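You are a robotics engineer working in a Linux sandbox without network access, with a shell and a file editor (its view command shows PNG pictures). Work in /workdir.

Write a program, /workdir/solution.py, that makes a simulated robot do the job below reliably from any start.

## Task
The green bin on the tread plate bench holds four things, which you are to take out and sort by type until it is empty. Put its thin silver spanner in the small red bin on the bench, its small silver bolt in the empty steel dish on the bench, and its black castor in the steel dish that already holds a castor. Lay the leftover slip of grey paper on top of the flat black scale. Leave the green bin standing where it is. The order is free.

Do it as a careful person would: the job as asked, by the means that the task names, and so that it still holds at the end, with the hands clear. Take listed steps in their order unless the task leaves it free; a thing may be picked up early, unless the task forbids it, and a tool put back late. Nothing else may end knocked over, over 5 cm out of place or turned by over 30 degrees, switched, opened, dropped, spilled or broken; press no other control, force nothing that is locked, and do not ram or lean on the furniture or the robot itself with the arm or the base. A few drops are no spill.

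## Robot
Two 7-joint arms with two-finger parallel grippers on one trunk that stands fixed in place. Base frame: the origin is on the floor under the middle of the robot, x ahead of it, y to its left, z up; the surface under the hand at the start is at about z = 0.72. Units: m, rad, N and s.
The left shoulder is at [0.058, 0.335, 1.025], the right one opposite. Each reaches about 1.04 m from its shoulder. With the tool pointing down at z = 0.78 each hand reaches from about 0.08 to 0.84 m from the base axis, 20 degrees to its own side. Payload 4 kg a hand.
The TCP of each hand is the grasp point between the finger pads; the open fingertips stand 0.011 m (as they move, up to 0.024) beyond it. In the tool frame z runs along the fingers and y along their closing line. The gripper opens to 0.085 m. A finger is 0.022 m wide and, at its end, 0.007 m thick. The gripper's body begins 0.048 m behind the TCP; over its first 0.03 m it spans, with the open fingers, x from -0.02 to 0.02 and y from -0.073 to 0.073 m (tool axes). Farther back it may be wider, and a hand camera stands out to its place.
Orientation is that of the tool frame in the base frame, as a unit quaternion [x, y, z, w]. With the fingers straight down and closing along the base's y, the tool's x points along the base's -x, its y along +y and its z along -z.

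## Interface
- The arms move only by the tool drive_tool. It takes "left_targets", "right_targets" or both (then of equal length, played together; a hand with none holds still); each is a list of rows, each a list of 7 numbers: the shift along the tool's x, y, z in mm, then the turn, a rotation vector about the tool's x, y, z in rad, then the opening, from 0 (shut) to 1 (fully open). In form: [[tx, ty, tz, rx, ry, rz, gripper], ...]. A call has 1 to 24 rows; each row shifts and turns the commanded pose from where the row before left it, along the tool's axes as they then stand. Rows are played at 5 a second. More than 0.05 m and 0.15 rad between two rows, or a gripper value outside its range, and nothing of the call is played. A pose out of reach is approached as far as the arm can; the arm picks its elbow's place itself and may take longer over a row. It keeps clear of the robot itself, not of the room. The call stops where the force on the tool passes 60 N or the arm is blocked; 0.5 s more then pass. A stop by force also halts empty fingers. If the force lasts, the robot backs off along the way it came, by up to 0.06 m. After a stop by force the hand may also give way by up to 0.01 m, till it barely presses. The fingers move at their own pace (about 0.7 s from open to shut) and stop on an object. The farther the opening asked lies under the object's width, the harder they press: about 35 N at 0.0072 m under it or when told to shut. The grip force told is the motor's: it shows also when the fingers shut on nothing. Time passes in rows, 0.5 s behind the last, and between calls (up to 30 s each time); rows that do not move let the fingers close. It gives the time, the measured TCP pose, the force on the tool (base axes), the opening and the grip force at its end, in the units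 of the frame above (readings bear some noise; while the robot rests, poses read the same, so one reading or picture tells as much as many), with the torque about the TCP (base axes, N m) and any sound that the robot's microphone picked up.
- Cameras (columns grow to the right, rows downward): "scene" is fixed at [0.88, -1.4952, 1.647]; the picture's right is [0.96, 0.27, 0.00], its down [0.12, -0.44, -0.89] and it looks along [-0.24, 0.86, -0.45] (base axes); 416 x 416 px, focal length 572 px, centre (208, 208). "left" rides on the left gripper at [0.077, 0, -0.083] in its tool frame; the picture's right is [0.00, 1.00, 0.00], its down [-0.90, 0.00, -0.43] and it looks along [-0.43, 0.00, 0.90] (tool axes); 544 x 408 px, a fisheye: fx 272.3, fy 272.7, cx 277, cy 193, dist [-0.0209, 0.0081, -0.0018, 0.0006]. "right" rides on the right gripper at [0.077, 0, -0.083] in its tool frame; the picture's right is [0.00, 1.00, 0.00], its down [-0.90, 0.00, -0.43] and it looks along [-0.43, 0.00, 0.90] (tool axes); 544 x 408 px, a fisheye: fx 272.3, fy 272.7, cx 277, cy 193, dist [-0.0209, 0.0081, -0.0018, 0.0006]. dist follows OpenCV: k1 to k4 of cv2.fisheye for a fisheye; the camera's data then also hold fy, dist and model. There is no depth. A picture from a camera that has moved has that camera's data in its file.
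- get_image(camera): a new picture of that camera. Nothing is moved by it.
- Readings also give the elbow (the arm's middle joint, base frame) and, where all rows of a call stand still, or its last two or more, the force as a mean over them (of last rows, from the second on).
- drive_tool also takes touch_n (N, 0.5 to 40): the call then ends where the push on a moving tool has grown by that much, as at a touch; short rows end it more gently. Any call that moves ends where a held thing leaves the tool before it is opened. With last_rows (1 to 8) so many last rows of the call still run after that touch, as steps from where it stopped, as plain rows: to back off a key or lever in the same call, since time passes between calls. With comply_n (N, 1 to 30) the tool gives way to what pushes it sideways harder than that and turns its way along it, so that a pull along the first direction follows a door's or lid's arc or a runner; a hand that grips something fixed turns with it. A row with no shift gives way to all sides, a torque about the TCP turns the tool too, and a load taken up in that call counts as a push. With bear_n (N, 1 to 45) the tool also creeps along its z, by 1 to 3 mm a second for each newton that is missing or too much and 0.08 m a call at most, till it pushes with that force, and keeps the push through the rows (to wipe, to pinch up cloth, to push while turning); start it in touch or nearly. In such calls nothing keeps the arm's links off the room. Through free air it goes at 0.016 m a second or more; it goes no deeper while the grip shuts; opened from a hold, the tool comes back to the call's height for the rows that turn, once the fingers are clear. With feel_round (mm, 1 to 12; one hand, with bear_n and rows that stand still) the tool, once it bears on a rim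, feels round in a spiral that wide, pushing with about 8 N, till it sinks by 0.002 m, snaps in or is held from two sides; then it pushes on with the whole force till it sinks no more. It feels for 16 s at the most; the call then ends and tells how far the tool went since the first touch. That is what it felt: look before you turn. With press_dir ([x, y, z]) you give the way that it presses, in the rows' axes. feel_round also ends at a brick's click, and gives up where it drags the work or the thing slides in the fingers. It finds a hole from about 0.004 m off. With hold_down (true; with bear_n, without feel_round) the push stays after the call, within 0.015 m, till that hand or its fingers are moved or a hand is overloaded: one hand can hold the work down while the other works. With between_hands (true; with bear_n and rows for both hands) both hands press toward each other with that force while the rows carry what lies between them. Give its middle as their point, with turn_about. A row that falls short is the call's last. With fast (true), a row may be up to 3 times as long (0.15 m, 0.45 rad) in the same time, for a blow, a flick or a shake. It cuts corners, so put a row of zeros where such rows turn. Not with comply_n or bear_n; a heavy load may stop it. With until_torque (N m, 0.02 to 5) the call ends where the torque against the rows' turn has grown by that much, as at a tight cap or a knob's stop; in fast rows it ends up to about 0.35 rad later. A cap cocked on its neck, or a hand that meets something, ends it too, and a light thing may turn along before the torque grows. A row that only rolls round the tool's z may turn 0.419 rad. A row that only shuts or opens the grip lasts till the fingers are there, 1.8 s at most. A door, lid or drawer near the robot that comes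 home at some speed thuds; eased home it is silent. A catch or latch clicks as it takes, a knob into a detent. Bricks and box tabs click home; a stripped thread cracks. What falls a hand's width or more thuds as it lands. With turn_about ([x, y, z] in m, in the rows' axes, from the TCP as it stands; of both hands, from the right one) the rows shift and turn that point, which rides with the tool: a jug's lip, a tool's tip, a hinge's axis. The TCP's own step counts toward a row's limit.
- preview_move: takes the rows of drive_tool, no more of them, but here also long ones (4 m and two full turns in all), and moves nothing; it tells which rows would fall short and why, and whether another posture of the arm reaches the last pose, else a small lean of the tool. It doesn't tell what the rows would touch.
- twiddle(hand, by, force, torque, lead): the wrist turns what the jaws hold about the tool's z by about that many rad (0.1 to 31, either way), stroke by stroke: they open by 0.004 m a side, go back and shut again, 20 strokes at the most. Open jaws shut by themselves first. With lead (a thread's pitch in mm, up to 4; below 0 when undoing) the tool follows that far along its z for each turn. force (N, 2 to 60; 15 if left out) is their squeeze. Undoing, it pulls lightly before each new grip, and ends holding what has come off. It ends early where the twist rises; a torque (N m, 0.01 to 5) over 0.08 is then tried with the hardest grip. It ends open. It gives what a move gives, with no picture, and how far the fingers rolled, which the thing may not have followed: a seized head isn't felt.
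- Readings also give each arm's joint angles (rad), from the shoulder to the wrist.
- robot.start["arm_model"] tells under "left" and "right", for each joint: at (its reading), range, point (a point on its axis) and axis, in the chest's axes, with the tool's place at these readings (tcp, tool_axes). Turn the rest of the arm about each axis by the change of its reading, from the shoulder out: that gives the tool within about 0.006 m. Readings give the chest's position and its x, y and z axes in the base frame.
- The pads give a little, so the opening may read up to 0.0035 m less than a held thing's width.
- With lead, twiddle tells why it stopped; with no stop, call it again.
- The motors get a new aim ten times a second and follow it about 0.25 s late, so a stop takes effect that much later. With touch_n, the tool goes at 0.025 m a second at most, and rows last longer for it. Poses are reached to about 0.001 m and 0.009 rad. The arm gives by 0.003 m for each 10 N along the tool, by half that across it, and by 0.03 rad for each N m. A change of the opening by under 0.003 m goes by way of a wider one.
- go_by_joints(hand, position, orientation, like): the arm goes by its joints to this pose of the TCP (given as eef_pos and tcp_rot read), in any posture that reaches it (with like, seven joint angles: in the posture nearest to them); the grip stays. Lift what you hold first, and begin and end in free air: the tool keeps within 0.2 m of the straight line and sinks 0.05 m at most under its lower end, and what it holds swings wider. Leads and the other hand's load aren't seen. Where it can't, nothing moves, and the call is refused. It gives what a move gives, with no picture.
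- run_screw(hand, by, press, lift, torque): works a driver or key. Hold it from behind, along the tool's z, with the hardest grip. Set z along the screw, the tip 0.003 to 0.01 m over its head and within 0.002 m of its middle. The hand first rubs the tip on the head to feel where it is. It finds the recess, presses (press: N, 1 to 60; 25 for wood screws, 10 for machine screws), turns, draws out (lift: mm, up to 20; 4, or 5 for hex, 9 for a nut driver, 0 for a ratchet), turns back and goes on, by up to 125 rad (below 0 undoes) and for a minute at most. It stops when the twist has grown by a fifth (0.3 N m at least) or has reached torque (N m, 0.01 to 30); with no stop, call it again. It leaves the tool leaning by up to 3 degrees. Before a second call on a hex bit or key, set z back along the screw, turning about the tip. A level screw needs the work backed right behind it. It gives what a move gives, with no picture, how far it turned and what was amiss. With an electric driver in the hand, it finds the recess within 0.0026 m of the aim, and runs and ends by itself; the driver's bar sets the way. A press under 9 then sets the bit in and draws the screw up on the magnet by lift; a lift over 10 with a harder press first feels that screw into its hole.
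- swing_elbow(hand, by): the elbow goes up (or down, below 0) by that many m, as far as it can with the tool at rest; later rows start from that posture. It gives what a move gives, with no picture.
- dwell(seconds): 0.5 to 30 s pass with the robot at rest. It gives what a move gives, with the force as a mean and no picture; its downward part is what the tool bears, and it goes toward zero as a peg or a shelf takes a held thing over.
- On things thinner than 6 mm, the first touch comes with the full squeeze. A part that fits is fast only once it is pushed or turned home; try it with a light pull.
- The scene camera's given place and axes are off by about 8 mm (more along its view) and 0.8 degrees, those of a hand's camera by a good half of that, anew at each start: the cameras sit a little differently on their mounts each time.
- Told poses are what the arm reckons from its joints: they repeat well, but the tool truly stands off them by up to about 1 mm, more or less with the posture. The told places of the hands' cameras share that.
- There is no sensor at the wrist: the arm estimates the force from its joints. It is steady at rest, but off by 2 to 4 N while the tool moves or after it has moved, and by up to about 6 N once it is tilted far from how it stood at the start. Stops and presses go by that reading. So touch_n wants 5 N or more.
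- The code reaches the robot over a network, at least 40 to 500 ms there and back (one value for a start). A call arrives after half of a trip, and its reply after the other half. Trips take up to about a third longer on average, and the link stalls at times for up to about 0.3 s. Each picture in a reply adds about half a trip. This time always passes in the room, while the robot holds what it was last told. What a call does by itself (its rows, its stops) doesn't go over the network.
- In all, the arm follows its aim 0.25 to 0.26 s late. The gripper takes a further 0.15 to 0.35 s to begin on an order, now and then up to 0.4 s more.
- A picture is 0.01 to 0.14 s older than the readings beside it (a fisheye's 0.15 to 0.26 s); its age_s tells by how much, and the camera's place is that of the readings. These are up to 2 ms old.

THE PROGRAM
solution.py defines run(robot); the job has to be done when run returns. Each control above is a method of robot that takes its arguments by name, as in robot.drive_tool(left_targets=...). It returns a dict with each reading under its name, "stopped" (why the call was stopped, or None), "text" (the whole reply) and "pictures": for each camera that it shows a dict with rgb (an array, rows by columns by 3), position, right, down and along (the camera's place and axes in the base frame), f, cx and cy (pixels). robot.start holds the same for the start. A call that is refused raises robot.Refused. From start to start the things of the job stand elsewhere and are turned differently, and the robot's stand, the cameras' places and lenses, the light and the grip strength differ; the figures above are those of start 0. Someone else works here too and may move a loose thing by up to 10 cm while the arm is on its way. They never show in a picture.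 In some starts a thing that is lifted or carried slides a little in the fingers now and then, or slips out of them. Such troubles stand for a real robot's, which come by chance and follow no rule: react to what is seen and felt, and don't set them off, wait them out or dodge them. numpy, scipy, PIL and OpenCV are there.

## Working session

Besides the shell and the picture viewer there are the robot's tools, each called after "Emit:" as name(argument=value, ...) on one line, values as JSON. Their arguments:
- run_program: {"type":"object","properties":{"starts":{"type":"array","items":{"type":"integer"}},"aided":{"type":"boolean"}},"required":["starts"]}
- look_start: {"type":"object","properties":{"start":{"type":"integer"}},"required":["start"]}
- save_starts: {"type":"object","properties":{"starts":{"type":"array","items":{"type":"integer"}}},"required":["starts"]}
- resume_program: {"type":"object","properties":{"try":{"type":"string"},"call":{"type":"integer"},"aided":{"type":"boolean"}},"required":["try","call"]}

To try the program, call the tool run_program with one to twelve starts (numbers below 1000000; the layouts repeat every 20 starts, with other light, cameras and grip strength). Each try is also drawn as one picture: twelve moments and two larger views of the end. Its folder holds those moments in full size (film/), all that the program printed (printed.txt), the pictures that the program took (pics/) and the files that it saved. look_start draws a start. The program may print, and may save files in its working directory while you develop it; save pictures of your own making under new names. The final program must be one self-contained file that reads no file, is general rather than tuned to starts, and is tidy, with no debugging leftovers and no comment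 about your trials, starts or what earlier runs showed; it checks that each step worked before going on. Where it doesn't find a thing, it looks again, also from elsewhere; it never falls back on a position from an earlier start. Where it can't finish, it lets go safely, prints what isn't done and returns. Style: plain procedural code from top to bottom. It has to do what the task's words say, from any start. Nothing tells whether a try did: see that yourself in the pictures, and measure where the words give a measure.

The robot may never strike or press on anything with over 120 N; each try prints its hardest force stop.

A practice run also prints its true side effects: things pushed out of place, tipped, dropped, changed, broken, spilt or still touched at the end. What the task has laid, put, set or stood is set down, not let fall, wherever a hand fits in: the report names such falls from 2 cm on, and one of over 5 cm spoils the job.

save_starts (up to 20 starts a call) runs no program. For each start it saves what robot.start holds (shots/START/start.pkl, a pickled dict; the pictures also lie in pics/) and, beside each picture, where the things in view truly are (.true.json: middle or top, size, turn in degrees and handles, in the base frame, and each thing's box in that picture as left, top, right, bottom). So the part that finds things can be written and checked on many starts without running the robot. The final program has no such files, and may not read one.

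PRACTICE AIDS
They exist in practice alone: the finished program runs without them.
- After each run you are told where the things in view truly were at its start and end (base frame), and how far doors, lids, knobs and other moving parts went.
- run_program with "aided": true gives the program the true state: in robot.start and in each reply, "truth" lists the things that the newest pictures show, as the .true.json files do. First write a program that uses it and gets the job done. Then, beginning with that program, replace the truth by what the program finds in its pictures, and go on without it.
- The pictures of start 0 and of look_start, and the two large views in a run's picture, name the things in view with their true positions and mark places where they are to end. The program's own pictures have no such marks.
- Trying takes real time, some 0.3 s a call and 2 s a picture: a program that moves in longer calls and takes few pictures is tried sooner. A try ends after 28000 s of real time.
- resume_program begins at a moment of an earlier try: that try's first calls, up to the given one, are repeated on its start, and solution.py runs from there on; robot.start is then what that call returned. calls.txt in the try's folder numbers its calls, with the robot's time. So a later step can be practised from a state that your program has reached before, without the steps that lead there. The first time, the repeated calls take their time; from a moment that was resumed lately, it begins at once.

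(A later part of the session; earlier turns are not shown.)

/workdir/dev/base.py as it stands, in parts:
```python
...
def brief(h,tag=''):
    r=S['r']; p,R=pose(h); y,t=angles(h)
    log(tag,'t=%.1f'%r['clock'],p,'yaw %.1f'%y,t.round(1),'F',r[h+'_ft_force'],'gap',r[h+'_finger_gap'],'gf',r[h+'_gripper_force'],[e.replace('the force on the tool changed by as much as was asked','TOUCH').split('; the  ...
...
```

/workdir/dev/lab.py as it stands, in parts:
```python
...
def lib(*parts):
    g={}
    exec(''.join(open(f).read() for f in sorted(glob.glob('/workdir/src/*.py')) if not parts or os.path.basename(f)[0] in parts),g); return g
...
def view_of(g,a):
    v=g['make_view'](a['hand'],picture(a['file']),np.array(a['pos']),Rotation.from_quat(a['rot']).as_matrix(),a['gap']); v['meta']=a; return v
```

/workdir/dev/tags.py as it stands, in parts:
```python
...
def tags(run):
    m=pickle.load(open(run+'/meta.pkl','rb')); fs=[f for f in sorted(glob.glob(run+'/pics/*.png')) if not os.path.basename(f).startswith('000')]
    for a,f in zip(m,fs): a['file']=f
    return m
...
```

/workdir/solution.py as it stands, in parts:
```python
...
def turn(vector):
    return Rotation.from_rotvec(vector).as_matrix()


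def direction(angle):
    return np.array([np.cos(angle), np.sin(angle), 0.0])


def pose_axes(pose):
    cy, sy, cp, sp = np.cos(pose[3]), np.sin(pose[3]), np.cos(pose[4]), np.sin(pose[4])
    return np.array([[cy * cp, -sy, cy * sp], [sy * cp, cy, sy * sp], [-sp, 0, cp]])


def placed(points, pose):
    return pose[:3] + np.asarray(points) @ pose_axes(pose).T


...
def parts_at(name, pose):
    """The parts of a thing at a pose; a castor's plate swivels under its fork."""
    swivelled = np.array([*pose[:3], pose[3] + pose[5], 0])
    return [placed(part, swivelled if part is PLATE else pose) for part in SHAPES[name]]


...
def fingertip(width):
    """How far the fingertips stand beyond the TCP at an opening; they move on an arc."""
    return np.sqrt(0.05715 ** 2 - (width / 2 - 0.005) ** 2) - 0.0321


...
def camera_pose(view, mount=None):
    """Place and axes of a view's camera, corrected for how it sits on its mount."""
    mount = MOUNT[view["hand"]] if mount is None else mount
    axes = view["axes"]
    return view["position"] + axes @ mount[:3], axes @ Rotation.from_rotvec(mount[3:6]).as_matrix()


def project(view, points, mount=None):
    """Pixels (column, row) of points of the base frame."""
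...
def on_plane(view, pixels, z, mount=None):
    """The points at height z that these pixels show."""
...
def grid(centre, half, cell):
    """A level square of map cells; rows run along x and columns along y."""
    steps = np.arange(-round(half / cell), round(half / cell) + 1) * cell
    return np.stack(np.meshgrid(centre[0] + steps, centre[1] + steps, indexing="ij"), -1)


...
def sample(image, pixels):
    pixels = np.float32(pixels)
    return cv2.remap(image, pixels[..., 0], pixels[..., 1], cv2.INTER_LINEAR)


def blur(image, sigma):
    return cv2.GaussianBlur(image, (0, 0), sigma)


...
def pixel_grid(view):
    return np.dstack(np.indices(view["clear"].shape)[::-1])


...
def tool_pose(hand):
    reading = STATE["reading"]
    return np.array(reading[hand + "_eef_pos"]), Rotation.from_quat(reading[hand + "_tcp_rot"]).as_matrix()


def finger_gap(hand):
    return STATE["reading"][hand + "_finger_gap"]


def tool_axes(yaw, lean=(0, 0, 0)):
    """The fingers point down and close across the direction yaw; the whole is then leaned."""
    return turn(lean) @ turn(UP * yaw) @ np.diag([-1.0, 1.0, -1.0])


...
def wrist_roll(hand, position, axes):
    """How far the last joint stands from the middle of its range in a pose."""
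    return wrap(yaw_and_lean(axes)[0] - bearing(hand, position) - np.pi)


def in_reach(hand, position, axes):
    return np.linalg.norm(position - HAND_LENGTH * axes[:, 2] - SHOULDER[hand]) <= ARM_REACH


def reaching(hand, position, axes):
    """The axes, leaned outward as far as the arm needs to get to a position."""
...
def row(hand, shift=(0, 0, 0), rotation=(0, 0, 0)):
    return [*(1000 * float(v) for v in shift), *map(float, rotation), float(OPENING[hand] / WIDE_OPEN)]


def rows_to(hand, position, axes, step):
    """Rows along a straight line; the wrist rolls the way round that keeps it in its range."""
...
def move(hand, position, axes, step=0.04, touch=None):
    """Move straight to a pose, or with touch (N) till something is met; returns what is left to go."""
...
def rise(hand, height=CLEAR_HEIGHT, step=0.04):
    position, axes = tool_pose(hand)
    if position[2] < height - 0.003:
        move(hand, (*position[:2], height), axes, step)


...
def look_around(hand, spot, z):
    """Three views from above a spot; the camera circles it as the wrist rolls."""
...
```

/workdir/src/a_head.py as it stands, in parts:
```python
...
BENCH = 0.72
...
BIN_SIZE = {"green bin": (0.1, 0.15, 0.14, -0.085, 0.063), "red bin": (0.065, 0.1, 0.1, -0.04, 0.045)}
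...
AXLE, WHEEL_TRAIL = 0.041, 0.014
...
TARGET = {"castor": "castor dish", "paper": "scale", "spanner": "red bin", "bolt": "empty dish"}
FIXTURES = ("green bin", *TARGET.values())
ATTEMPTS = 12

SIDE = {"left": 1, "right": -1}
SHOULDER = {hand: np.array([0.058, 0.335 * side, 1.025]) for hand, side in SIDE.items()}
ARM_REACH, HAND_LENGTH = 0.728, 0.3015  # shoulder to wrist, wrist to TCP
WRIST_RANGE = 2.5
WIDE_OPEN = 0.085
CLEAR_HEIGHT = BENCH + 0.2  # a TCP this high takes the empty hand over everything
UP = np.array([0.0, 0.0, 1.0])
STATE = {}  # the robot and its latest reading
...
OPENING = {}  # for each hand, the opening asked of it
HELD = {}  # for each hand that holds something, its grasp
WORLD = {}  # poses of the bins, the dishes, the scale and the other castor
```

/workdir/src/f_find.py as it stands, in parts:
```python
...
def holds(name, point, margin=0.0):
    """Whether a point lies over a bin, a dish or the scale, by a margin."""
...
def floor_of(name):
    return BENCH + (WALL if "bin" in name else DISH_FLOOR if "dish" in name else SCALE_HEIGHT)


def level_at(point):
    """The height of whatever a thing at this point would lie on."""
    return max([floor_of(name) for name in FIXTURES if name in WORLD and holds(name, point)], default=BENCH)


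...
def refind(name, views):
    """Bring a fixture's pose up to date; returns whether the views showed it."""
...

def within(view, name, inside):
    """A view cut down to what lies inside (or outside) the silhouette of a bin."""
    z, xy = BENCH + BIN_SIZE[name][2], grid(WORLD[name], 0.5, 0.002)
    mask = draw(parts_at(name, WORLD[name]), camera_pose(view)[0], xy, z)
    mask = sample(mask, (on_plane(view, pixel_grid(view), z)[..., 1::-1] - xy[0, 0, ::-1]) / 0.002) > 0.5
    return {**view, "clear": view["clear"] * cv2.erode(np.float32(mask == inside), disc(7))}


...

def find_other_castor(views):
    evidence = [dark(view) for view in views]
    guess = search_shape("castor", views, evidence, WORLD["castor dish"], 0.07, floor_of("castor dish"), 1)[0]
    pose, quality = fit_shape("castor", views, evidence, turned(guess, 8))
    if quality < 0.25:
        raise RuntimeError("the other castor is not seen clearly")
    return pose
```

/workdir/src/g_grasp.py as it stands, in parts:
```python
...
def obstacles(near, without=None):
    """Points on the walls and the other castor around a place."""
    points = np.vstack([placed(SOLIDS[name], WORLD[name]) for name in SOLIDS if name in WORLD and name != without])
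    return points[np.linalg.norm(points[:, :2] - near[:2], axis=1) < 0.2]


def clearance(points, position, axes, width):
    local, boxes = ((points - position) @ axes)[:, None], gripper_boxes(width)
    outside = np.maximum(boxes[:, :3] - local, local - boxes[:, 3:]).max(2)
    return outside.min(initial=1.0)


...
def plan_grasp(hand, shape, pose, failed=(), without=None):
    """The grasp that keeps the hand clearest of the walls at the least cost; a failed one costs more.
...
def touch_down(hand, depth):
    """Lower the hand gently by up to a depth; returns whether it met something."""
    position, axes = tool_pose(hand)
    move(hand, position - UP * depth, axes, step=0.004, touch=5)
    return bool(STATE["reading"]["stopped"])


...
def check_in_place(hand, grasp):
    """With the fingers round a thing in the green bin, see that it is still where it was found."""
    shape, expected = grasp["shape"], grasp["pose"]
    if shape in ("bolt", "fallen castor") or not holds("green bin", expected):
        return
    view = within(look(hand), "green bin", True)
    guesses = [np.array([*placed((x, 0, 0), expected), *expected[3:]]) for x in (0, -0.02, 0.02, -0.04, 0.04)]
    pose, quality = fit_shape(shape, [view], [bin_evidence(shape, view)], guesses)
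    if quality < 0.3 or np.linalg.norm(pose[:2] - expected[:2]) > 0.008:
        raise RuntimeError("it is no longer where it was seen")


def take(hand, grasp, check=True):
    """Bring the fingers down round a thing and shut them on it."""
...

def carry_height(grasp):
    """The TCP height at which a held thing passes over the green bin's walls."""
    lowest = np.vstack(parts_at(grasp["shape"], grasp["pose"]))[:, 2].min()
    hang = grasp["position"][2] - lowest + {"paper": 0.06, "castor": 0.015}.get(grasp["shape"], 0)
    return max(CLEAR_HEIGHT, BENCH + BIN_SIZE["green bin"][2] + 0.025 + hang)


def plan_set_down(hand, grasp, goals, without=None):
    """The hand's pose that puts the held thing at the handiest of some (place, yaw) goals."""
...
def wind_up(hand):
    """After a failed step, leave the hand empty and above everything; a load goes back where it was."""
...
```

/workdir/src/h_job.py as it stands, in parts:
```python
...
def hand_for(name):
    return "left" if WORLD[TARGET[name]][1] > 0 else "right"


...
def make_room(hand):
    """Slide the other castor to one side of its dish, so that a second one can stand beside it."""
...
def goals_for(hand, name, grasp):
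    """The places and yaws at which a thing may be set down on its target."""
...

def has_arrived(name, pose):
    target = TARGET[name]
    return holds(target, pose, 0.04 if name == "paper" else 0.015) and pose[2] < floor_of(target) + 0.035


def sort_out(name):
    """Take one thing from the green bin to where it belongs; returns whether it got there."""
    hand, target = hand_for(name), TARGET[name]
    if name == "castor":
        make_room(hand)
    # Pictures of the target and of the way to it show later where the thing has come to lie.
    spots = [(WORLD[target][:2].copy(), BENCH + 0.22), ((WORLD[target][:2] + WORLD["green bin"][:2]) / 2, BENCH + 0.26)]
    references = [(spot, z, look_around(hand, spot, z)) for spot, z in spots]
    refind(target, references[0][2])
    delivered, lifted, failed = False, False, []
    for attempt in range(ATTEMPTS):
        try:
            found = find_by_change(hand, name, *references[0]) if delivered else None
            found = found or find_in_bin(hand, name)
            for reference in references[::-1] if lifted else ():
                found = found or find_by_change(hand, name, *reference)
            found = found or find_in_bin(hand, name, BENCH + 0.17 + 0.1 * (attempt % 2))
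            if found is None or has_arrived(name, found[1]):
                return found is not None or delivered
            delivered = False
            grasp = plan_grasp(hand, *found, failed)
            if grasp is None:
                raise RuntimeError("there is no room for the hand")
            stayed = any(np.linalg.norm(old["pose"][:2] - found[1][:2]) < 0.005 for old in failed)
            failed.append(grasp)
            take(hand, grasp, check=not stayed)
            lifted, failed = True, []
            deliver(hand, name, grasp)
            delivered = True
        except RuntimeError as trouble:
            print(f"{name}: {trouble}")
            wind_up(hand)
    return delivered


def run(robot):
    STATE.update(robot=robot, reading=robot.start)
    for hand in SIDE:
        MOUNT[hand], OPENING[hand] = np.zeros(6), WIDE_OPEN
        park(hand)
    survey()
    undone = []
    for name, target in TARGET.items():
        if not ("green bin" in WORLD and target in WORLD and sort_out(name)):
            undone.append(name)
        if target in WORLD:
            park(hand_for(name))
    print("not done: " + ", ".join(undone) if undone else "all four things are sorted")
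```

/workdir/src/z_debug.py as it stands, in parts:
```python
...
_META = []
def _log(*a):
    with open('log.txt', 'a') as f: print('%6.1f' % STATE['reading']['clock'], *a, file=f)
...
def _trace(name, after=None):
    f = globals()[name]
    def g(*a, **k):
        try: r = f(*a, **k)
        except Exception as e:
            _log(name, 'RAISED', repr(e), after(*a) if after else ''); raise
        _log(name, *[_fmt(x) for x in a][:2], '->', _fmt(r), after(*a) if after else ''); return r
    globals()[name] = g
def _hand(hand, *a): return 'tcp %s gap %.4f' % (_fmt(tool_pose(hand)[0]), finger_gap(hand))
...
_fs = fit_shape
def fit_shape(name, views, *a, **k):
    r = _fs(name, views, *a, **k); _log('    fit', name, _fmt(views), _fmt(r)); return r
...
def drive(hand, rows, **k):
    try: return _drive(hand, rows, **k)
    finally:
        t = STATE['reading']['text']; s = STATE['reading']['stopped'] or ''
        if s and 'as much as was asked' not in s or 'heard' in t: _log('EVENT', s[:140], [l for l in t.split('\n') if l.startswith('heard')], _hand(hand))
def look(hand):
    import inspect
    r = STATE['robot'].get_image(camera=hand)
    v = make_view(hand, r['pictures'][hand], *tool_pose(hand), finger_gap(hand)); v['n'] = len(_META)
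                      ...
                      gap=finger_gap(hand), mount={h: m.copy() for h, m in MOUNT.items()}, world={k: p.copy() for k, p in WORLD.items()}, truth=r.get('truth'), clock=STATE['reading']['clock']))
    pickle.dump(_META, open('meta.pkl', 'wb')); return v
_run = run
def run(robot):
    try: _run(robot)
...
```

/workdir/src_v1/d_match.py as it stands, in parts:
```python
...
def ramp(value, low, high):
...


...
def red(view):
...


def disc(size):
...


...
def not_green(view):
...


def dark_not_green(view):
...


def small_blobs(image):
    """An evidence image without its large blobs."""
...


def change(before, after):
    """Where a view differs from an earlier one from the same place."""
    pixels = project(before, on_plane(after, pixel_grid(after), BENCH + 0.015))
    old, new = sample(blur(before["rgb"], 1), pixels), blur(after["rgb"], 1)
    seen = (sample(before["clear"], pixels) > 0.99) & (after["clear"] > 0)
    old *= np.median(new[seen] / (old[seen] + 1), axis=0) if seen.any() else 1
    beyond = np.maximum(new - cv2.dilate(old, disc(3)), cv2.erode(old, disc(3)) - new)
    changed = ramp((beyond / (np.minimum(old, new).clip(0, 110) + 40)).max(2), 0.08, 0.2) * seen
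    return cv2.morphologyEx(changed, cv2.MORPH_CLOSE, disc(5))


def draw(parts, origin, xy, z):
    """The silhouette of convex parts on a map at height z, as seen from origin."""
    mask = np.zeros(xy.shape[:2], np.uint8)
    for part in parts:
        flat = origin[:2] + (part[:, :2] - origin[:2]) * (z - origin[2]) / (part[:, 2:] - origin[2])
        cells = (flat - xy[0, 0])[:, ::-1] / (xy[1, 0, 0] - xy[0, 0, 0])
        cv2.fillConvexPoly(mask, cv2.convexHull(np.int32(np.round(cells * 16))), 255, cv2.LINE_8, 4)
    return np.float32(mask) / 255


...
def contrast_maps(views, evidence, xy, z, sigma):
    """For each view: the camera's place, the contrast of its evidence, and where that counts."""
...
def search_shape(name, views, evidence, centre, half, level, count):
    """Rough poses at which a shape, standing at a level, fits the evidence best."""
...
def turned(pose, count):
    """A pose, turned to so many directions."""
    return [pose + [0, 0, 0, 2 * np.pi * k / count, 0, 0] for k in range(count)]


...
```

View /workdir/dev/s.png

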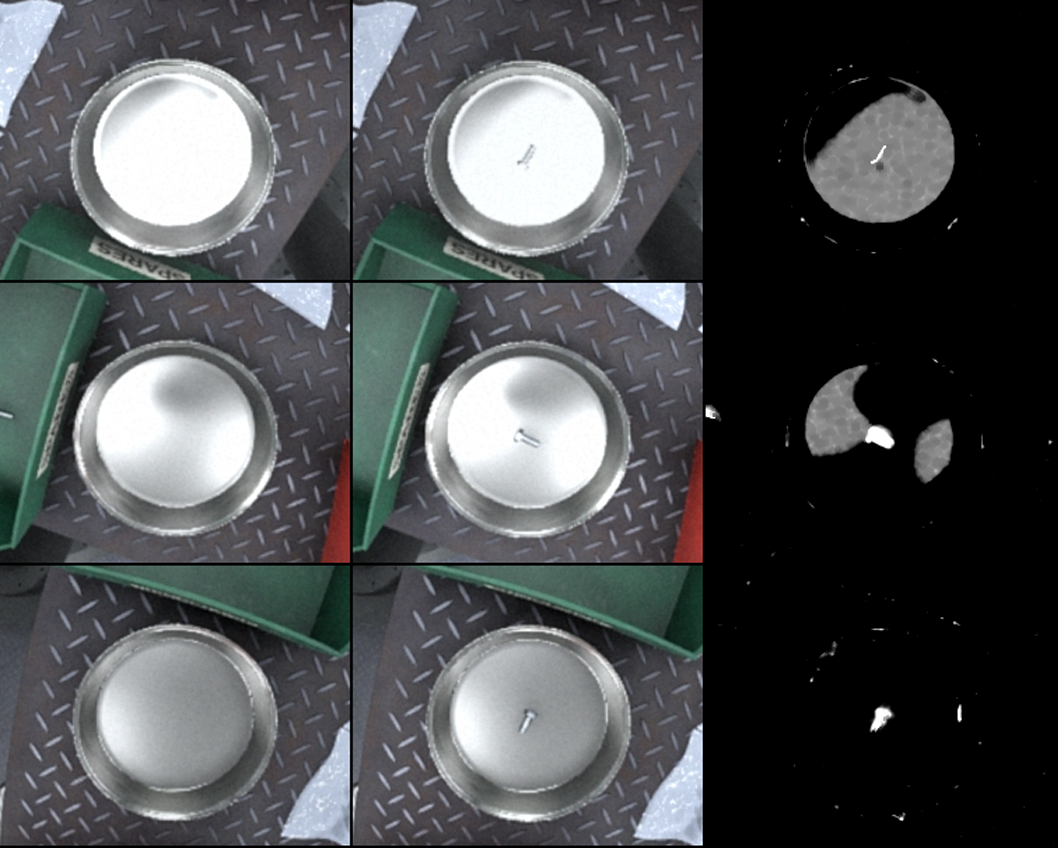

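```bash
cd /workdir; cat > dev/ed.py <<'EOF'
def sub(f,a,b):
    f='/workdir/src/'+f; s=open(f).read(); assert s.count(a)==1,(f,a,s.count(a)); open(f,'w').write(s.replace(a,b))
def swap(f,start,end,new):
    """replace from the line holding `start` up to (not including) `end` (None = end of file)"""
    f='/workdir/src/'+f; s=open(f).read(); i=s.index(start); j=len(s) if end is None else s.index(end,i+1)
    open(f,'w').write(s[:i]+new+s[j:])
EOF
python - <<'EOF'
import sys; sys.path.insert(0,'dev')
from ed import *
swap('d_match.py','def change(','def draw(','''def change(before, after):
    """Where a view differs from an earlier one from the same place, whatever their exposures."""
    pixels = project(before, on_plane(after, pixel_grid(after), BENCH + 0.015))
    old, new = sample(blur(before["rgb"], 1), pixels), blur(after["rgb"], 1)
    seen = (sample(before["clear"], pixels) > 0.99) & (after["clear"] > 0)
    scaled = np.minimum(old * np.median(new[seen] / (old[seen] + 1), axis=0), 250)
    lowest, highest = cv2.erode(scaled, disc(3)), cv2.dilate(np.where(old > 240, 255, scaled), disc(3))
    beyond = np.maximum(new - highest, lowest - new) / (np.minimum(scaled, new).clip(0, 110) + 40)
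    return cv2.morphologyEx(ramp(beyond.max(2), 0.08, 0.2) * seen, cv2.MORPH_CLOSE, disc(5))


''')
sub('d_match.py','def fit_shape(','''def search_spanner(views, evidence, centre, half):
    """Rough poses of the spanner, which may lean on things: the lines in space on which the views agree."""
    cell, layer, margin = 0.004, 0.008, 22
    xy, heights = grid(centre, half, cell), BENCH + np.arange(0.008, 0.16, layer)
    votes = np.dstack([sum(weight for _, weight, _ in contrast_maps(views, evidence, xy, z, 0.012)) for z in heights])
    windows = np.lib.stride_tricks.sliding_window_view(np.pad(votes, margin), votes.shape)
    fits = []
    for yaw, pitch in product(np.radians(np.arange(0, 180, 6)), np.linspace(-0.9, 0.9, 13)):
        line = np.outer(np.linspace(-0.08, 0.08, 13), pose_axes([0, 0, 0, yaw, pitch])[:, 0])
        scores = sum(windows[tuple(step)] for step in np.int32(np.round(line / (cell, cell, layer))) + margin)
        r, c, k = np.unravel_index(scores.argmax(), scores.shape)
        fits.append((scores[r, c, k], np.array([*xy[r, c], heights[k] - 0.005, yaw, pitch, 0])))
    return [pose for _, pose in sorted(fits, key=lambda fit: -fit[0])[:2]]


def fit_shape(''')
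sub('d_match.py','''    return [pose + [0, 0, 0, 2 * np.pi * k / count, 0, 0] for k in range(count)]''',
'''    angles = np.arange(count) * 2 * np.pi / count
    return [np.array([*pose[:3], pose[3] + angle, pose[4] * np.cos(angle), pose[5]]) for angle in angles]''')
swap('f_find.py','def within(','def find_other_castor','''def silhouette(view, name):
    """The pixels of a view that show a bin."""
    z, xy = BENCH + BIN_SIZE[name][2], grid(WORLD[name], 0.5, 0.002)
    mask = draw(parts_at(name, WORLD[name]), camera_pose(view)[0], xy, z)
    return np.float32(sample(mask, (on_plane(view, pixel_grid(view), z)[..., 1::-1] - xy[0, 0, ::-1]) / 0.002) > 0.5)


def within_green_bin(view):
    return {**view, "clear": view["clear"] * cv2.erode(silhouette(view, "green bin"), disc(7))}


def fit_thing(shape, views, evidence, guess):
    """Fit a loose thing; unless it is plainly raised or tilted, it lies on what is under it."""
    pose, quality = fit_shape(shape, views, evidence, turned(guess, 8 if "castor" in shape else 2), raised=True)
    level = level_at(pose)
    flat = fit_shape(shape, views, evidence, [np.array([*pose[:2], level, pose[3], 0, pose[5]])])
    return (pose, quality) if pose[2] > level + 0.005 and quality > 1.15 * flat[1] else flat


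def locate(name, views, evidence, centre, half, level):
    """Where the evidence shows a loose thing best: its quality, shape and pose."""
    if name == "bolt":
        evidence = [small_blobs(image) for image in evidence]
    fits = []
    for shape, weight in (("castor", 1), ("fallen castor", 0.8)) if name == "castor" else ((name, 1),):
        guesses = (search_spanner(views, evidence, centre, half) if name == "spanner" else
                   search_shape(shape, views, evidence, centre, half, level, 2))
        for guess in guesses:
            pose, quality = fit_thing(shape, views, evidence, guess)
            fits.append((quality * weight, shape, pose))
    return max(fits, key=lambda fit: fit[0])


def bin_evidence(name, view):
    return dark_not_green(view) if "castor" in name else not_green(view)


def find_in_bin(hand, name, z):
    views = look_around(hand, WORLD["green bin"], z)
    refind("green bin", views)
    views = [within_green_bin(view) for view in views]
    evidence = [bin_evidence(name, view) for view in views]
    return locate(name, views, evidence, WORLD["green bin"], 0.2, floor_of("green bin"))


def novelty(before, after):
    """What has come into a view since an earlier one, leaving out the bins and what they uncover."""
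    image = change(before, after) * not_green(after) * (1 - red(after))
    if "red bin" in WORLD:
        image *= 1 - cv2.dilate(red(before), disc(5)) * (1 - cv2.erode(silhouette(after, "red bin"), disc(5)))
    return image


def find_by_change(hand, name, spot, z, before):
    """Look again from above a spot and find a thing that was not in the earlier views."""
    after = look_around(hand, spot, z)
    for fixture in FIXTURES[1:]:
        if fixture in WORLD and np.linalg.norm(WORLD[fixture][:2] - spot) < 0.12:
            refind(fixture, after)
    evidence = [novelty(old, new) for old, new in zip(before, after)]
    return locate(name, after, evidence, spot, 0.15 if name == "bolt" else 0.26, BENCH + 0.01)


def find_thing(hand, name, references, attempt):
    """Look for a thing in the green bin and where references were taken, nearest to the hand first.

    Returns the shape and pose that fit best, or None.
    """
    here, best = tool_pose(hand)[0][:2], (LEAST_QUALITY, None, None)
    places = [(WORLD["green bin"][:2], BENCH + 0.21, None), *references]
    places.sort(key=lambda place: np.linalg.norm(place[0] - here))
    for spot, z, before in places + [(None, BENCH + (0.17, 0.27)[attempt % 2], None)]:
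        found = find_by_change(hand, name, spot, z, before) if before else find_in_bin(hand, name, z)
        best = max(best, found, key=lambda fit: fit[0])
        if best[0] > SURE_QUALITY[name]:
            break
    return best[1:] if best[1] else None


''')
sub('a_head.py','ATTEMPTS = 12\n','''ATTEMPTS = 12
LEAST_QUALITY = 0.25  # of a fit that counts as a sighting
SURE_QUALITY = {"castor": 0.36, "paper": 0.45, "spanner": 0.45, "bolt": 0.45}
''')
sub('g_grasp.py','view = within(look(hand), "green bin", True)','view = within_green_bin(look(hand))')
sub('g_grasp.py','def carry_height(','''def nudge(hand, shape, pose):
    """Draw a thing away from the walls that keep the hand off it, under the shut fingertips."""
    points, options = obstacles(pose), []
    ways = [0.04 * direction(angle) for angle in np.arange(16) * np.pi / 8]
    way = max(ways, key=lambda way: np.linalg.norm((points - pose[:3] - way)[:, :2], axis=1).min(initial=1.0))
    spots = {"spanner": [(0, 0, 0.007), (0.058, 0.005, 0.008), (0.058, -0.005, 0.008), (-0.072, 0, 0.008)],
             "castor": [(WHEEL_TRAIL, 0, AXLE + 0.025)], "fallen castor": [(0.008, 0, 0.03)]}.get(shape, [(0, 0, 0.006)])
    for spot, yaw, lean in product(spots, np.arange(16) * np.pi / 8, (0, -0.2, 0.2, -0.35, 0.35, -0.5, 0.5)):
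        axes = tool_axes(yaw) @ turn((0, lean, 0))
        position = placed(spot, pose) - axes @ [-0.009 * np.sign(lean), 0, fingertip(0)]
        if abs(wrist_roll(hand, position, axes)) < WRIST_RANGE and in_reach(hand, position, axes):
            room = min(clearance(points, position + share * way, axes, 0) for share in (0, 1))
            options.append((min(room, 0.005) - 0.004 * abs(lean) - 0.02 * abs(spot[0]), room, position, axes))
    _, room, position, axes = max(options, key=lambda option: option[0], default=(0, -1, None, None))
    if room < -0.002:
        raise RuntimeError("there is no room for the hand")
    rise(hand)
    OPENING[hand] = 0
    move(hand, (*position[:2], max(CLEAR_HEIGHT, position[2] + 0.1)), axes)
    move(hand, position + UP * 0.008, axes, step=0.02, touch=9)
    touch_down(hand, 0.016)
    rows = [row(hand)] * 2 + rows_to(hand, tool_pose(hand)[0] + way, axes, 0.004)
    drive(hand, rows, bear_n=7, press_dir=(-axes[2]).tolist())
    rise(hand)


def carry_height(''')
swap('h_job.py','def has_arrived','def run(','''def has_arrived(name, pose):
    target = TARGET[name]
    return holds(target, pose, 0.04 if name == "paper" else 0.01) and pose[2] < floor_of(target) + 0.025


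def take_references(hand, target):
    """Pictures of a target and of the way to it; they show later where a thing has come to lie."""
    start, end, references = WORLD["green bin"][:2], WORLD[target][:2], []
    count = round(np.linalg.norm(end - start) / 0.17)
    for spot in np.linspace(end, start, max(count, 1), endpoint=False):
        z = BENCH + (0.26 if references else 0.22)
        references.append((spot, z, look_around(hand, spot, z)))
    refind(target, references[0][2])
    return references


def sort_out(name):
    """Take one thing from the green bin to where it belongs; returns whether it got there."""
    hand = hand_for(name)
    if name == "castor":
        make_room(hand)
    references = take_references(hand, TARGET[name])
    delivered, lifted, failed = False, False, []
    for attempt in range(ATTEMPTS):
        try:
            found = find_thing(hand, name, references if lifted else [], attempt)
            if found is None and not delivered:
                raise RuntimeError("it is not seen")
            if found is None or has_arrived(name, found[1]):
                return True
            delivered = False
            grasp = plan_grasp(hand, *found, failed)
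            if grasp is None:
                nudge(hand, *found)
                continue
            stayed = any(np.linalg.norm(old["pose"][:2] - found[1][:2]) < 0.005 for old in failed)
            failed.append(grasp)
            take(hand, grasp, check=not stayed)
            lifted, failed = True, []
            deliver(hand, name, grasp)
            delivered = True
        except RuntimeError as trouble:
            print(f"{name}: {trouble}")
            wind_up(hand)
    return delivered


''')
sub('z_debug.py','_run = run\n','''def _truth(name):
    key = {'castor': 'bare castor', 'paper': 'paper scrap', 'spanner': 'spanner', 'bolt': 'castor bolt'}[name]
    for m in _META[:-4:-1]:
        for t in m['truth'] or []:
            if t['name'] == key: return 'TRUE %s yaw %s tilt %s' % (t.get('centre'), t.get('yaw'), t.get('tilt'))
    return 'TRUE ?'
_trace('find_thing', lambda h, n, *a: _truth(n)); _trace('nudge', _hand)
_DROPS = {}
_deliver = deliver
def deliver(hand, name, grasp):
    if _DROPS.get(name, 0) <= 0: return _deliver(hand, name, grasp)
    _DROPS[name] -= 1
    rng = np.random.default_rng(int(STATE['reading']['clock'] * 1000))
    height = carry_height(grasp); rise(hand, height, step=0.02)
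    first = STATE.setdefault('first ' + name, tool_pose(hand))
    move(hand, *first)
    position, axes = plan_set_down(hand, grasp, goals_for(hand, name, grasp))
    goal = np.array([*(WORLD[TARGET[name]][:2] - 0.055 * axes[:2, 0]), height])
    rows = rows_to(hand, goal, reaching(hand, goal, axes), 0.03)[:24]
    k = rng.integers(0, len(rows) - 1); rows = rows[:k + 3]
    OPENING[hand] = min(finger_gap(hand) + 0.015, WIDE_OPEN)
    for r in rows[k:]: r[6] = OPENING[hand] / WIDE_OPEN
    del HELD[hand]; drive(hand, rows); _log('DROPPED', name, _hand(hand))
    raise RuntimeError('test drop')
def print(*a, _p=print, **k):
    if 'file' in k: _p(*a, **k)
    elif _DROPS: _log('PRINT', *a)
    else: _p(*a)
_run = run
''')
EOF
cat > dev/build.sh <<'EOF'
#!/bin/bash
# usage: build.sh ['extra python line']
cd /workdir; cat src/*.py > solution.py; echo "$1" >> solution.py; python -c "import solution"
EOF
chmod +x dev/build.sh; dev/build.sh "_DROPS.update(spanner=5, bolt=3, castor=3, paper=2); ATTEMPTS = 14"
cat > dev/t9.py <<'EOF'
import sys,time; sys.path.insert(0,'/workdir/dev')
from lab import *
g=lib(*'abcdefgh')
m=tags('runs/010_start21'); g['MOUNT'].update(m[-1]['mount']); g['WORLD'].update(m[59]['world'])
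for b,a in ((49,59),(49,65)):
    B=[view_of(g,x) for x in m[b:b+3]]; A=[view_of(g,x) for x in m[a:a+3]]
    g['refind']('red bin',A); t=time.time()
    print(g['locate']('spanner',A,[g['novelty'](x,y) for x,y in zip(B,A)],np.array(m[a]['pos'][:2]),0.26,0.73),time.time()-t)
EOF
python dev/t9.py
```

```text
(np.float64(0.3333965056906516), 'spanner', array([ 0.58249589, -0.30620407,  0.80300097,  1.17619256, -0.87221287,
        0.        ])) 2.664189577102661
(np.float64(0.3757438415522584), 'spanner', array([ 0.57738033, -0.32109575,  0.78227276,  1.25934196, -0.84263319,
        0.        ])) 2.6065614223480225
```

Emit:
run_program(starts=[43,45], aided=true)

```text
start 43: the program ran to its end; ended at 2088 s after 785 calls; force stops 0; side effects: dish was pushed out of place; floor bin was pushed out of place; floor bin was to be left alone; picture: runs/011_start43/film.png
truly, at the start (base frame, m): bare castor middle [0.476, 0.051, 0.726], turned -89.0 degrees; steel parts dish middle [0.75, 0.32, 0.741], turned -90.0 degrees; spanner middle [0.55, 0.025, 0.728], turned -90.0 degrees; small red spares bin middle [0.486, -0.425, 0.77], turned 123.0 degrees; castor bolt middle [0.485, -0.026, 0.728], turned -90.0 degrees; steel parts dish middle [0.52, -0.17, 0.741], turned -90.0 degrees; paper scrap middle [0.505, 0.14, 0.724], its own corners [[0.513, 0.21, 0.724], [0.439, 0.116, 0.724], [0.498, 0.069, 0.724], [0.572, 0.164, 0.724]], 100% lying open; kitchen scale middle [0.484, 0.379, 0.729], turned -95.0 degrees; kitchen scale tare button middle [0.393, 0.332, 0.739], slid to -0.0 (shut 0.0, open 0.002); bare castor wheel middle [0.476, 0.037, 0.765], turned to -0.5 degrees (shut 0.0, open 360.0); large green spares bin middle [0.505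, 0.07, 0.79], turned 0.0 degrees; bare castor fork middle [0.476, 0.046, 0.746], turned to -1.3 degrees (shut 0.0, open 360.0); far brake castor wheel middle [0.747, 0.306, 0.775], turned to 0.1 degrees (shut 0.0, open 360.0); far brake castor fork middle [0.749, 0.315, 0.756], turned to -12.6 degrees (shut 0.0, open 360.0); far brake castor pedal middle [0.743, 0.286, 0.746], turned to -0.0 degrees (shut 0.0, open 24.0); bagged castor middle [0.71, -0.045, 0.745], turned -5.0 degrees
truly, at the end (base frame, m): bare castor middle [0.729, 0.339, 0.76], turned -60.0 degrees; steel parts dish middle [0.75, 0.32, 0.741], turned -90.0 degrees; spanner middle [0.495, -0.449, 0.728], turned 20.0 degrees; small red spares bin middle [0.486, -0.424, 0.77], turned 122.0 degrees; castor bolt middle [0.639, -0.69, 0.731], turned -139.0 degrees; steel parts dish middle [0.481, -0.164, 0.741], turned -136.0 degrees; paper scrap middle [0.471, 0.395, 0.746], its own corners [[0.493, 0.339, 0.74], [0.413, 0.387, 0.758], [0.454, 0.45, 0.759], [0.529, 0.398, 0.759]], 79% lying open; kitchen scale middle [0.484, 0.379, 0.729], turned -95.0 degrees; kitchen scale tare button middle [0.393, 0.332, 0.739], slid to -0.0 (shut 0.0, open 0.002); large green spares bin middle [0.578, -0.601, 0.842], turned -145.0 degrees; bagged castor middle [0.7, -0.422, 0.745], turned 90.0 degrees; full polythene bag middle [0.713, -0.418, 0.74]; castor fork middle [0.719, -0.417, 0.74], turned to -1.5 degrees (shut 0.0, open 360.0); castor wheel middle [0.696, -0.317, 0.736], turned to -0.4 degrees (shut 0.0, open 360.0); bare castor fork middle [0.735, 0.32, 0.762], turned to -4.1 degrees (shut 0.0, open 360.0); castor fork middle [0.714, -0.308, 0.74], turned to -2.6 degrees (shut 0.0, open 360.0)
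truly, parts that move: kitchen scale tare button slides from 0 (shut) to 2 (open) mm: -0 at the start, -0 to -0 on the way, -0 at the end; bare castor wheel turns from 0 (shut) to 360 (open) degrees: -0.5 at the start, -1 to 18.3 on the way, 18.3 at the end; bare castor fork turns from 0 (shut) to 360 (open) degrees: -1.3 at the start, -4.1 to -1.3 on the way, -4.1 at the end; far brake castor wheel turns from 0 (shut) to 360 (open) degrees: 0.1 at the start, 0.1 to 0.2 on the way, 0.2 at the end; far brake castor fork turns from 0 (shut) to 360 (open) degrees: -12.6 at the start, -12.6 to -8.9 on the way, -8.9 at the end; far brake castor pedal turns from 0 (shut) to 24 (open) degrees: -0 at the start, -0 to -0 on the way, -0 at the end; castor fork turns from 0 (shut) to 360 (open) degrees: -1.2 at the start, -2.6 to -1.2 on the way, -2.6 at the end; castor fork turns from 0 (shut) to 360 (open) degrees: -1.5 at the start, -1.5 to -1.5 on the way, -1.5 at the end

start 45: the program ran to its end; ended at 2815 s after 1178 calls; force stops 0; side effects: bolt was dropped, not set down; picture: runs/011_start45/film.png
truly, at the start (base frame, m): bare castor middle [0.476, 0.051, 0.726], turned -89.0 degrees; steel parts dish middle [0.75, 0.32, 0.741], turned -90.0 degrees; spanner middle [0.55, 0.025, 0.728], turned -90.0 degrees; small red spares bin middle [0.511, -0.415, 0.77], turned 93.0 degrees; castor bolt middle [0.485, -0.026, 0.728], turned -90.0 degrees; steel parts dish middle [0.52, -0.17, 0.741], turned -90.0 degrees; paper scrap middle [0.505, 0.14, 0.724], its own corners [[0.513, 0.21, 0.724], [0.439, 0.116, 0.724], [0.498, 0.069, 0.724], [0.572, 0.164, 0.724]], 100% lying open; kitchen scale middle [0.51, 0.461, 0.729], turned 94.0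 degrees; bare castor wheel middle [0.476, 0.037, 0.765], turned to -0.5 degrees (shut 0.0, open 360.0); large green spares bin middle [0.505, 0.07, 0.79], turned 0.0 degrees; full polythene bag middle [0.721, -0.189, 0.74]; frontmost empty polythene bag of the heap middle [0.758, -0.107, 0.777]; castor wheel middle [0.726, -0.199, 0.736], turned to -0.0 degrees (shut 0.0, open 360.0); castor wheel middle [0.696, -0.317, 0.736], turned to -0.4 degrees (shut 0.0, open 360.0); bare castor fork middle [0.476, 0.046, 0.746], turned to -1.3 degrees (shut 0.0, open 360.0); front-row full polythene bag second from the right middle [0.723, -0.306, 0.74]
truly, at the end (base frame, m): bare castor middle [0.64, 0.2, 0.745], turned -69.0 degrees; steel parts dish middle [0.75, 0.32, 0.741], turned -91.0 degrees; spanner middle [0.49, -0.383, 0.736], turned 154.0 degrees; small red spares bin middle [0.477, -0.435, 0.77], turned 66.0 degrees; castor bolt middle [0.492, -0.127, 0.738], turned -92.0 degrees; steel parts dish middle [0.52, -0.17, 0.741], turned -90.0 degrees; paper scrap middle [0.466, 0.457, 0.743], its own corners [[0.51, 0.498, 0.74], [0.413, 0.489, 0.738], [0.42, 0.415, 0.739], [0.525, 0.433, 0.746]], 87% lying open; kitchen scale middle [0.51, 0.461, 0.729], turned 94.0 degrees; kitchen scale tare button middle [0.592, 0.522, 0.739], slid to -0.0 (shut 0.0, open 0.002); bagged castor middle [0.7, -0.422, 0.745], turned 90.0 degrees; full polythene bag middle [0.713, -0.418, 0.74]; castor fork middle [0.719, -0.417, 0.74], turned to -1.5 degrees (shut 0.0, open 360.0); castor wheel middle [0.696, -0.317, 0.736], turned to -0.4 degrees (shut 0.0, open 360.0); castor fork middle [0.714, -0.308, 0.74], turned to -2.6 degrees (shut 0.0, open 360.0); castor wheel middle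 [0.738, -0.408, 0.736], turned to -0.1 degrees (shut 0.0, open 360.0); front-row full polythene bag second from the right middle [0.723, -0.306, 0.74]
truly, parts that move: bare castor wheel turns from 0 (shut) to 360 (open) degrees: -0.5 at the start, -1.5 to 135.7 on the way, 34.9 at the end; castor wheel turns from 0 (shut) to 360 (open) degrees: -0 at the start, -0 to -0 on the way, -0 at the end; castor wheel turns from 0 (shut) to 360 (open) degrees: -0.4 at the start, -0.4 to -0.4 on the way, -0.4 at the end; bare castor fork turns from 0 (shut) to 360 (open) degrees: -1.3 at the start, -2.2 to 8.3 on the way, 8.3 at the end; kitchen scale tare button slides from 0 (shut) to 2 (open) mm: -0 at the start, -0 to -0 on the way, -0 at the end; castor fork turns from 0 (shut) to 360 (open) degrees: -1.5 at the start, -1.5 to -1.5 on the way, -1.5 at the end; castor fork turns from 0 (shut) to 360 (open) degrees: -2.6 at the start, -2.6 to -2.6 on the way, -2.6 at the end; castor wheel turns from 0 (shut) to 360 (open) degrees: -0.1 at the start, -0.1 to -0.1 on the way, -0.1 at the end
```

```bash
cd /workdir
cat > dev/brief.sh <<'EOF'
#!/bin/bash
# brief.sh run from to : compact log
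grep -v '    fit\|find_fixture\|let_go\|touch_down\|PRINT\|calibrate' $1/log.txt | awk -v a=${2:-0} -v b=${3:-99999} '$1>=a && $1<=b' | sed -E 's/\{position.*\} ->/->/; s/ +/ /g; s/RuntimeError//; s/(\.[0-9]{3})[0-9]+/\1/g; s/(left|right) //; s/ 0\. 0\. \]/]/; s/position=//; s/opening=/o/; s/ width=[0-9.]+//; s/yaw\/lean=//' | cut -c1-170
EOF
chmod +x dev/brief.sh; dev/brief.sh runs/011_start43 190 | grep -v 'locate\|deliver RAISED .*test'
```

```text
 207.8 find_thing castor -> (castor, [ 0.476 0.050 0.724 4.644 0. -1.507]) TRUE [0.476, 0.051, 0.726] yaw -89.0 tilt 0
 207.8 plan_grasp castor {[0.48 0.036 0.774] o0.054 side=0 [86. 1. 11.]}
 228.5 take -> None tcp [0.481 0.036 0.777] gap 0.030
 236.8 EVENT ['heard: thud'] tcp [0.754 0.373 0.948] gap 0.044
 236.8 DROPPED castor tcp [0.754 0.373 0.948] gap 0.044
 316.8 find_thing castor -> (castor, [0.742 0.327 0.763 8.632 0. 0.239]) TRUE [0.729, 0.339, 0.76] yaw -60.0 tilt 72
 316.8 plan_grasp castor {[0.732 0.337 0.813] o0.054 side=0 [135. 0. -0.]}
 333.3 take RAISED ('the fingers did not close on it as they should') tcp [0.733 0.336 0.813] gap 0.000
 415.6 find_thing castor -> (castor, [0.742 0.327 0.763 8.609 0. 0.211]) TRUE [0.729, 0.339, 0.76] yaw -60.0 tilt 72
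 415.6 plan_grasp castor {[0.733 0.337 0.814 ] o0.054 side=0 [-47. 0. -0.]}
 431.9 take RAISED ('the fingers did not close on it as they should') tcp [0.734 0.337 0.814] gap 0.000
 520.0 find_thing castor -> (castor, [ 0.716 0.352 0.749 5.793 0. -0.291]) TRUE [0.729, 0.339, 0.76] yaw -60.0 tilt 72
 520.0 sort_out castor -> True 
 580.3 find_thing paper -> (paper, [0.504 0.139 0.724 0.914]) TRUE [0.505, 0.14, 0.724] yaw None tilt None
 580.3 plan_grasp paper {[0.486 0.115 0.748] o0.018 side=0 [142. 0. -0.]}
 601.6 take -> None tcp [0.487 0.114 0.748] gap 0.001
 610.6 DROPPED paper tcp [0.478 0.300 0.967 ] gap 0.016
 628.6 find_thing paper -> (paper, [0.464 0.289 0.74 2.279]) TRUE [0.462, 0.29, 0.736] yaw None tilt None
 628.6 plan_grasp paper {[0.445 0.312 0.764] o0.018 side=0 [-139. 0. -0.]}
 647.1 take -> None tcp [0.446 0.312 0.763] gap 0.001
 656.6 DROPPED paper tcp [0.482 0.208 0.968] gap 0.016
 727.0 find_thing paper -> (paper, [0.505 0.108 0.735 2.481]) TRUE [0.499, 0.115, 0.733] yaw None tilt None
 727.0 plan_grasp paper {[0.519 0.077 0.760] o0.018 side=0 [52. 0. -0.]}
 752.8 take -> None tcp [0.52 0.078 0.751 ] gap 0.001
 776.0 deliver paper -> None tcp [0.510 0.360 0.92 ] gap 0.034
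 787.1 find_thing paper -> (paper, [0.459 0.402 0.747 2.581]) TRUE [0.471, 0.395, 0.746] yaw None tilt None
 787.1 sort_out paper -> True 
 856.8 find_thing spanner -> (spanner, [0.556 0.015 0.724 4.607]) TRUE [0.557, 0.013, 0.728] yaw -95.0 tilt 1
 856.8 plan_grasp spanner {[ 0.524 -0.013 0.749 ] o0.085 side=-0.029 [-96. 0. -0.]}
 872.3 take RAISED ('it is no longer where it was seen') tcp [ 0.524 -0.014 0.734] gap 0.085
 891.8 find_thing spanner -> (spanner, [0.556 0.014 0.724 4.601]) TRUE [0.557, 0.013, 0.728] yaw -95.0 tilt 1
 891.8 plan_grasp spanner {[ 0.524 -0.013 0.749 ] o0.085 side=0.029 [84. 0. -0.]}
 923.8 take -> None tcp [ 0.524 -0.014 0.748] gap 0.015
 926.8 EVENT stopped in row 10 (hand): the held thing left the tool; the commanded pose is now the measured one [] tcp [ 0.523 -0.014 0.911] gap 0.000
 941.8 find_thing spanner -> (spanner, [ 0.527 -0.006 0.757 4.533 -0.405 0. ]) TRUE [0.528, -0.006, 0.762] yaw -100.0 tilt 24
 941.8 plan_grasp spanner {[0.508 0.003 0.782] o0.073 side=-0.02 [-100. -23. 4.]}
 958.1 take -> None tcp [0.508 0.004 0.763] gap 0.013
 965.2 EVENT ['heard: thud'] tcp [ 0.470 -0.254 0.937] gap 0.027
 965.2 DROPPED spanner tcp [ 0.470 -0.254 0.937] gap 0.027
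 982.9 find_thing spanner -> (spanner, [ 0.414 -0.227 0.72 4.693]) TRUE [0.413, -0.227, 0.724] yaw -92.0 tilt 179
 982.9 plan_grasp spanner {[ 0.414 -0.259 0.745 ] o0.033 side=0 [-91. 0. -0.]}
1002.2 take -> None tcp [ 0.414 -0.258 0.744] gap 0.015
1011.5 EVENT ['heard: thud'] tcp [ 0.451 -0.369 0.924] gap 0.030
1011.5 DROPPED spanner tcp [ 0.451 -0.369 0.924] gap 0.030
1047.0 find_thing spanner -> (spanner, [ 0.459 -0.313 0.72 3.674]) TRUE [0.458, -0.313, 0.724] yaw -150.0 tilt 179
1047.0 plan_grasp spanner {[ 0.429 -0.297 0.745 ] o0.085 side=-0.029 [-149. 0. -0.]}
1073.2 take -> None tcp [ 0.429 -0.297 0.744] gap 0.014
1078.5 EVENT stopped in row 7 (hand): the held thing left the tool; the commanded pose is now the measured one [] tcp [ 0.483 -0.086 0.932] gap 0.000
1169.9 find_thing spanner -> (spanner, [ 0.494 -0.121 0.758 2.798 -0.236 0. ]) TRUE [0.497, -0.124, 0.758] yaw 160.0 tilt 16
1169.9 plan_grasp spanner {[ 0.520 -0.099 0.78 ] o0.085 side=-0.029 [160. 5. 13.]}
1192.4 take -> None tcp [ 0.523 -0.100 0.763 ] gap 0.015
1301.9 find_thing spanner -> (spanner, [ 0.473 -0.087 0.773 2.881 0.132 0. ]) TRUE [0.472, -0.081, 0.762] yaw 161.0 tilt 90
1301.9 plan_grasp spanner {[ 0.468 -0.076 0.797] o0.053 side=-0.01 [165. -2. -7.]}
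1324.9 take -> None tcp [ 0.469 -0.076 0.784] gap 0.009
1339.8 deliver RAISED ('the hand did not get where it was sent') tcp [ 0.499 -0.427 0.873] gap 0.009
1430.2 find_thing spanner -> (spanner, [ 0.635 -0.445 0.792 5.484 0.259 0. ]) TRUE [0.495, -0.449, 0.728] yaw 20.0 tilt 179
1430.2 plan_grasp spanner {[ 0.642 -0.453 0.815] o0.033 side=0 [134. 11. 10.]}
1441.4 take RAISED ('the hand met something on its way down') tcp [ 0.643 -0.452 0.918] gap 0.033
1529.8 find_thing spanner -> (spanner, [ 0.503 -0.444 0.724 0.377]) TRUE [0.495, -0.449, 0.728] yaw 20.0 tilt 179
1529.8 sort_out spanner -> True 
1583.2 find_thing bolt -> None TRUE ?
1621.4 find_thing bolt -> None TRUE ?
1659.7 find_thing bolt -> None TRUE ?
1698.1 find_thing bolt -> None TRUE ?
1736.1 find_thing bolt -> None TRUE ?
1774.4 find_thing bolt -> None TRUE ?
1812.9 find_thing bolt -> None TRUE ?
1851.0 find_thing bolt -> None TRUE ?
1889.2 find_thing bolt -> None TRUE ?
1927.4 find_thing bolt -> None TRUE ?
1965.8 find_thing bolt -> None TRUE ?
2004.0 find_thing bolt -> None TRUE ?
2041.7 find_thing bolt -> None TRUE ?
2079.6 find_thing bolt -> None TRUE ?
2084.1 sort_out bolt -> False 
```

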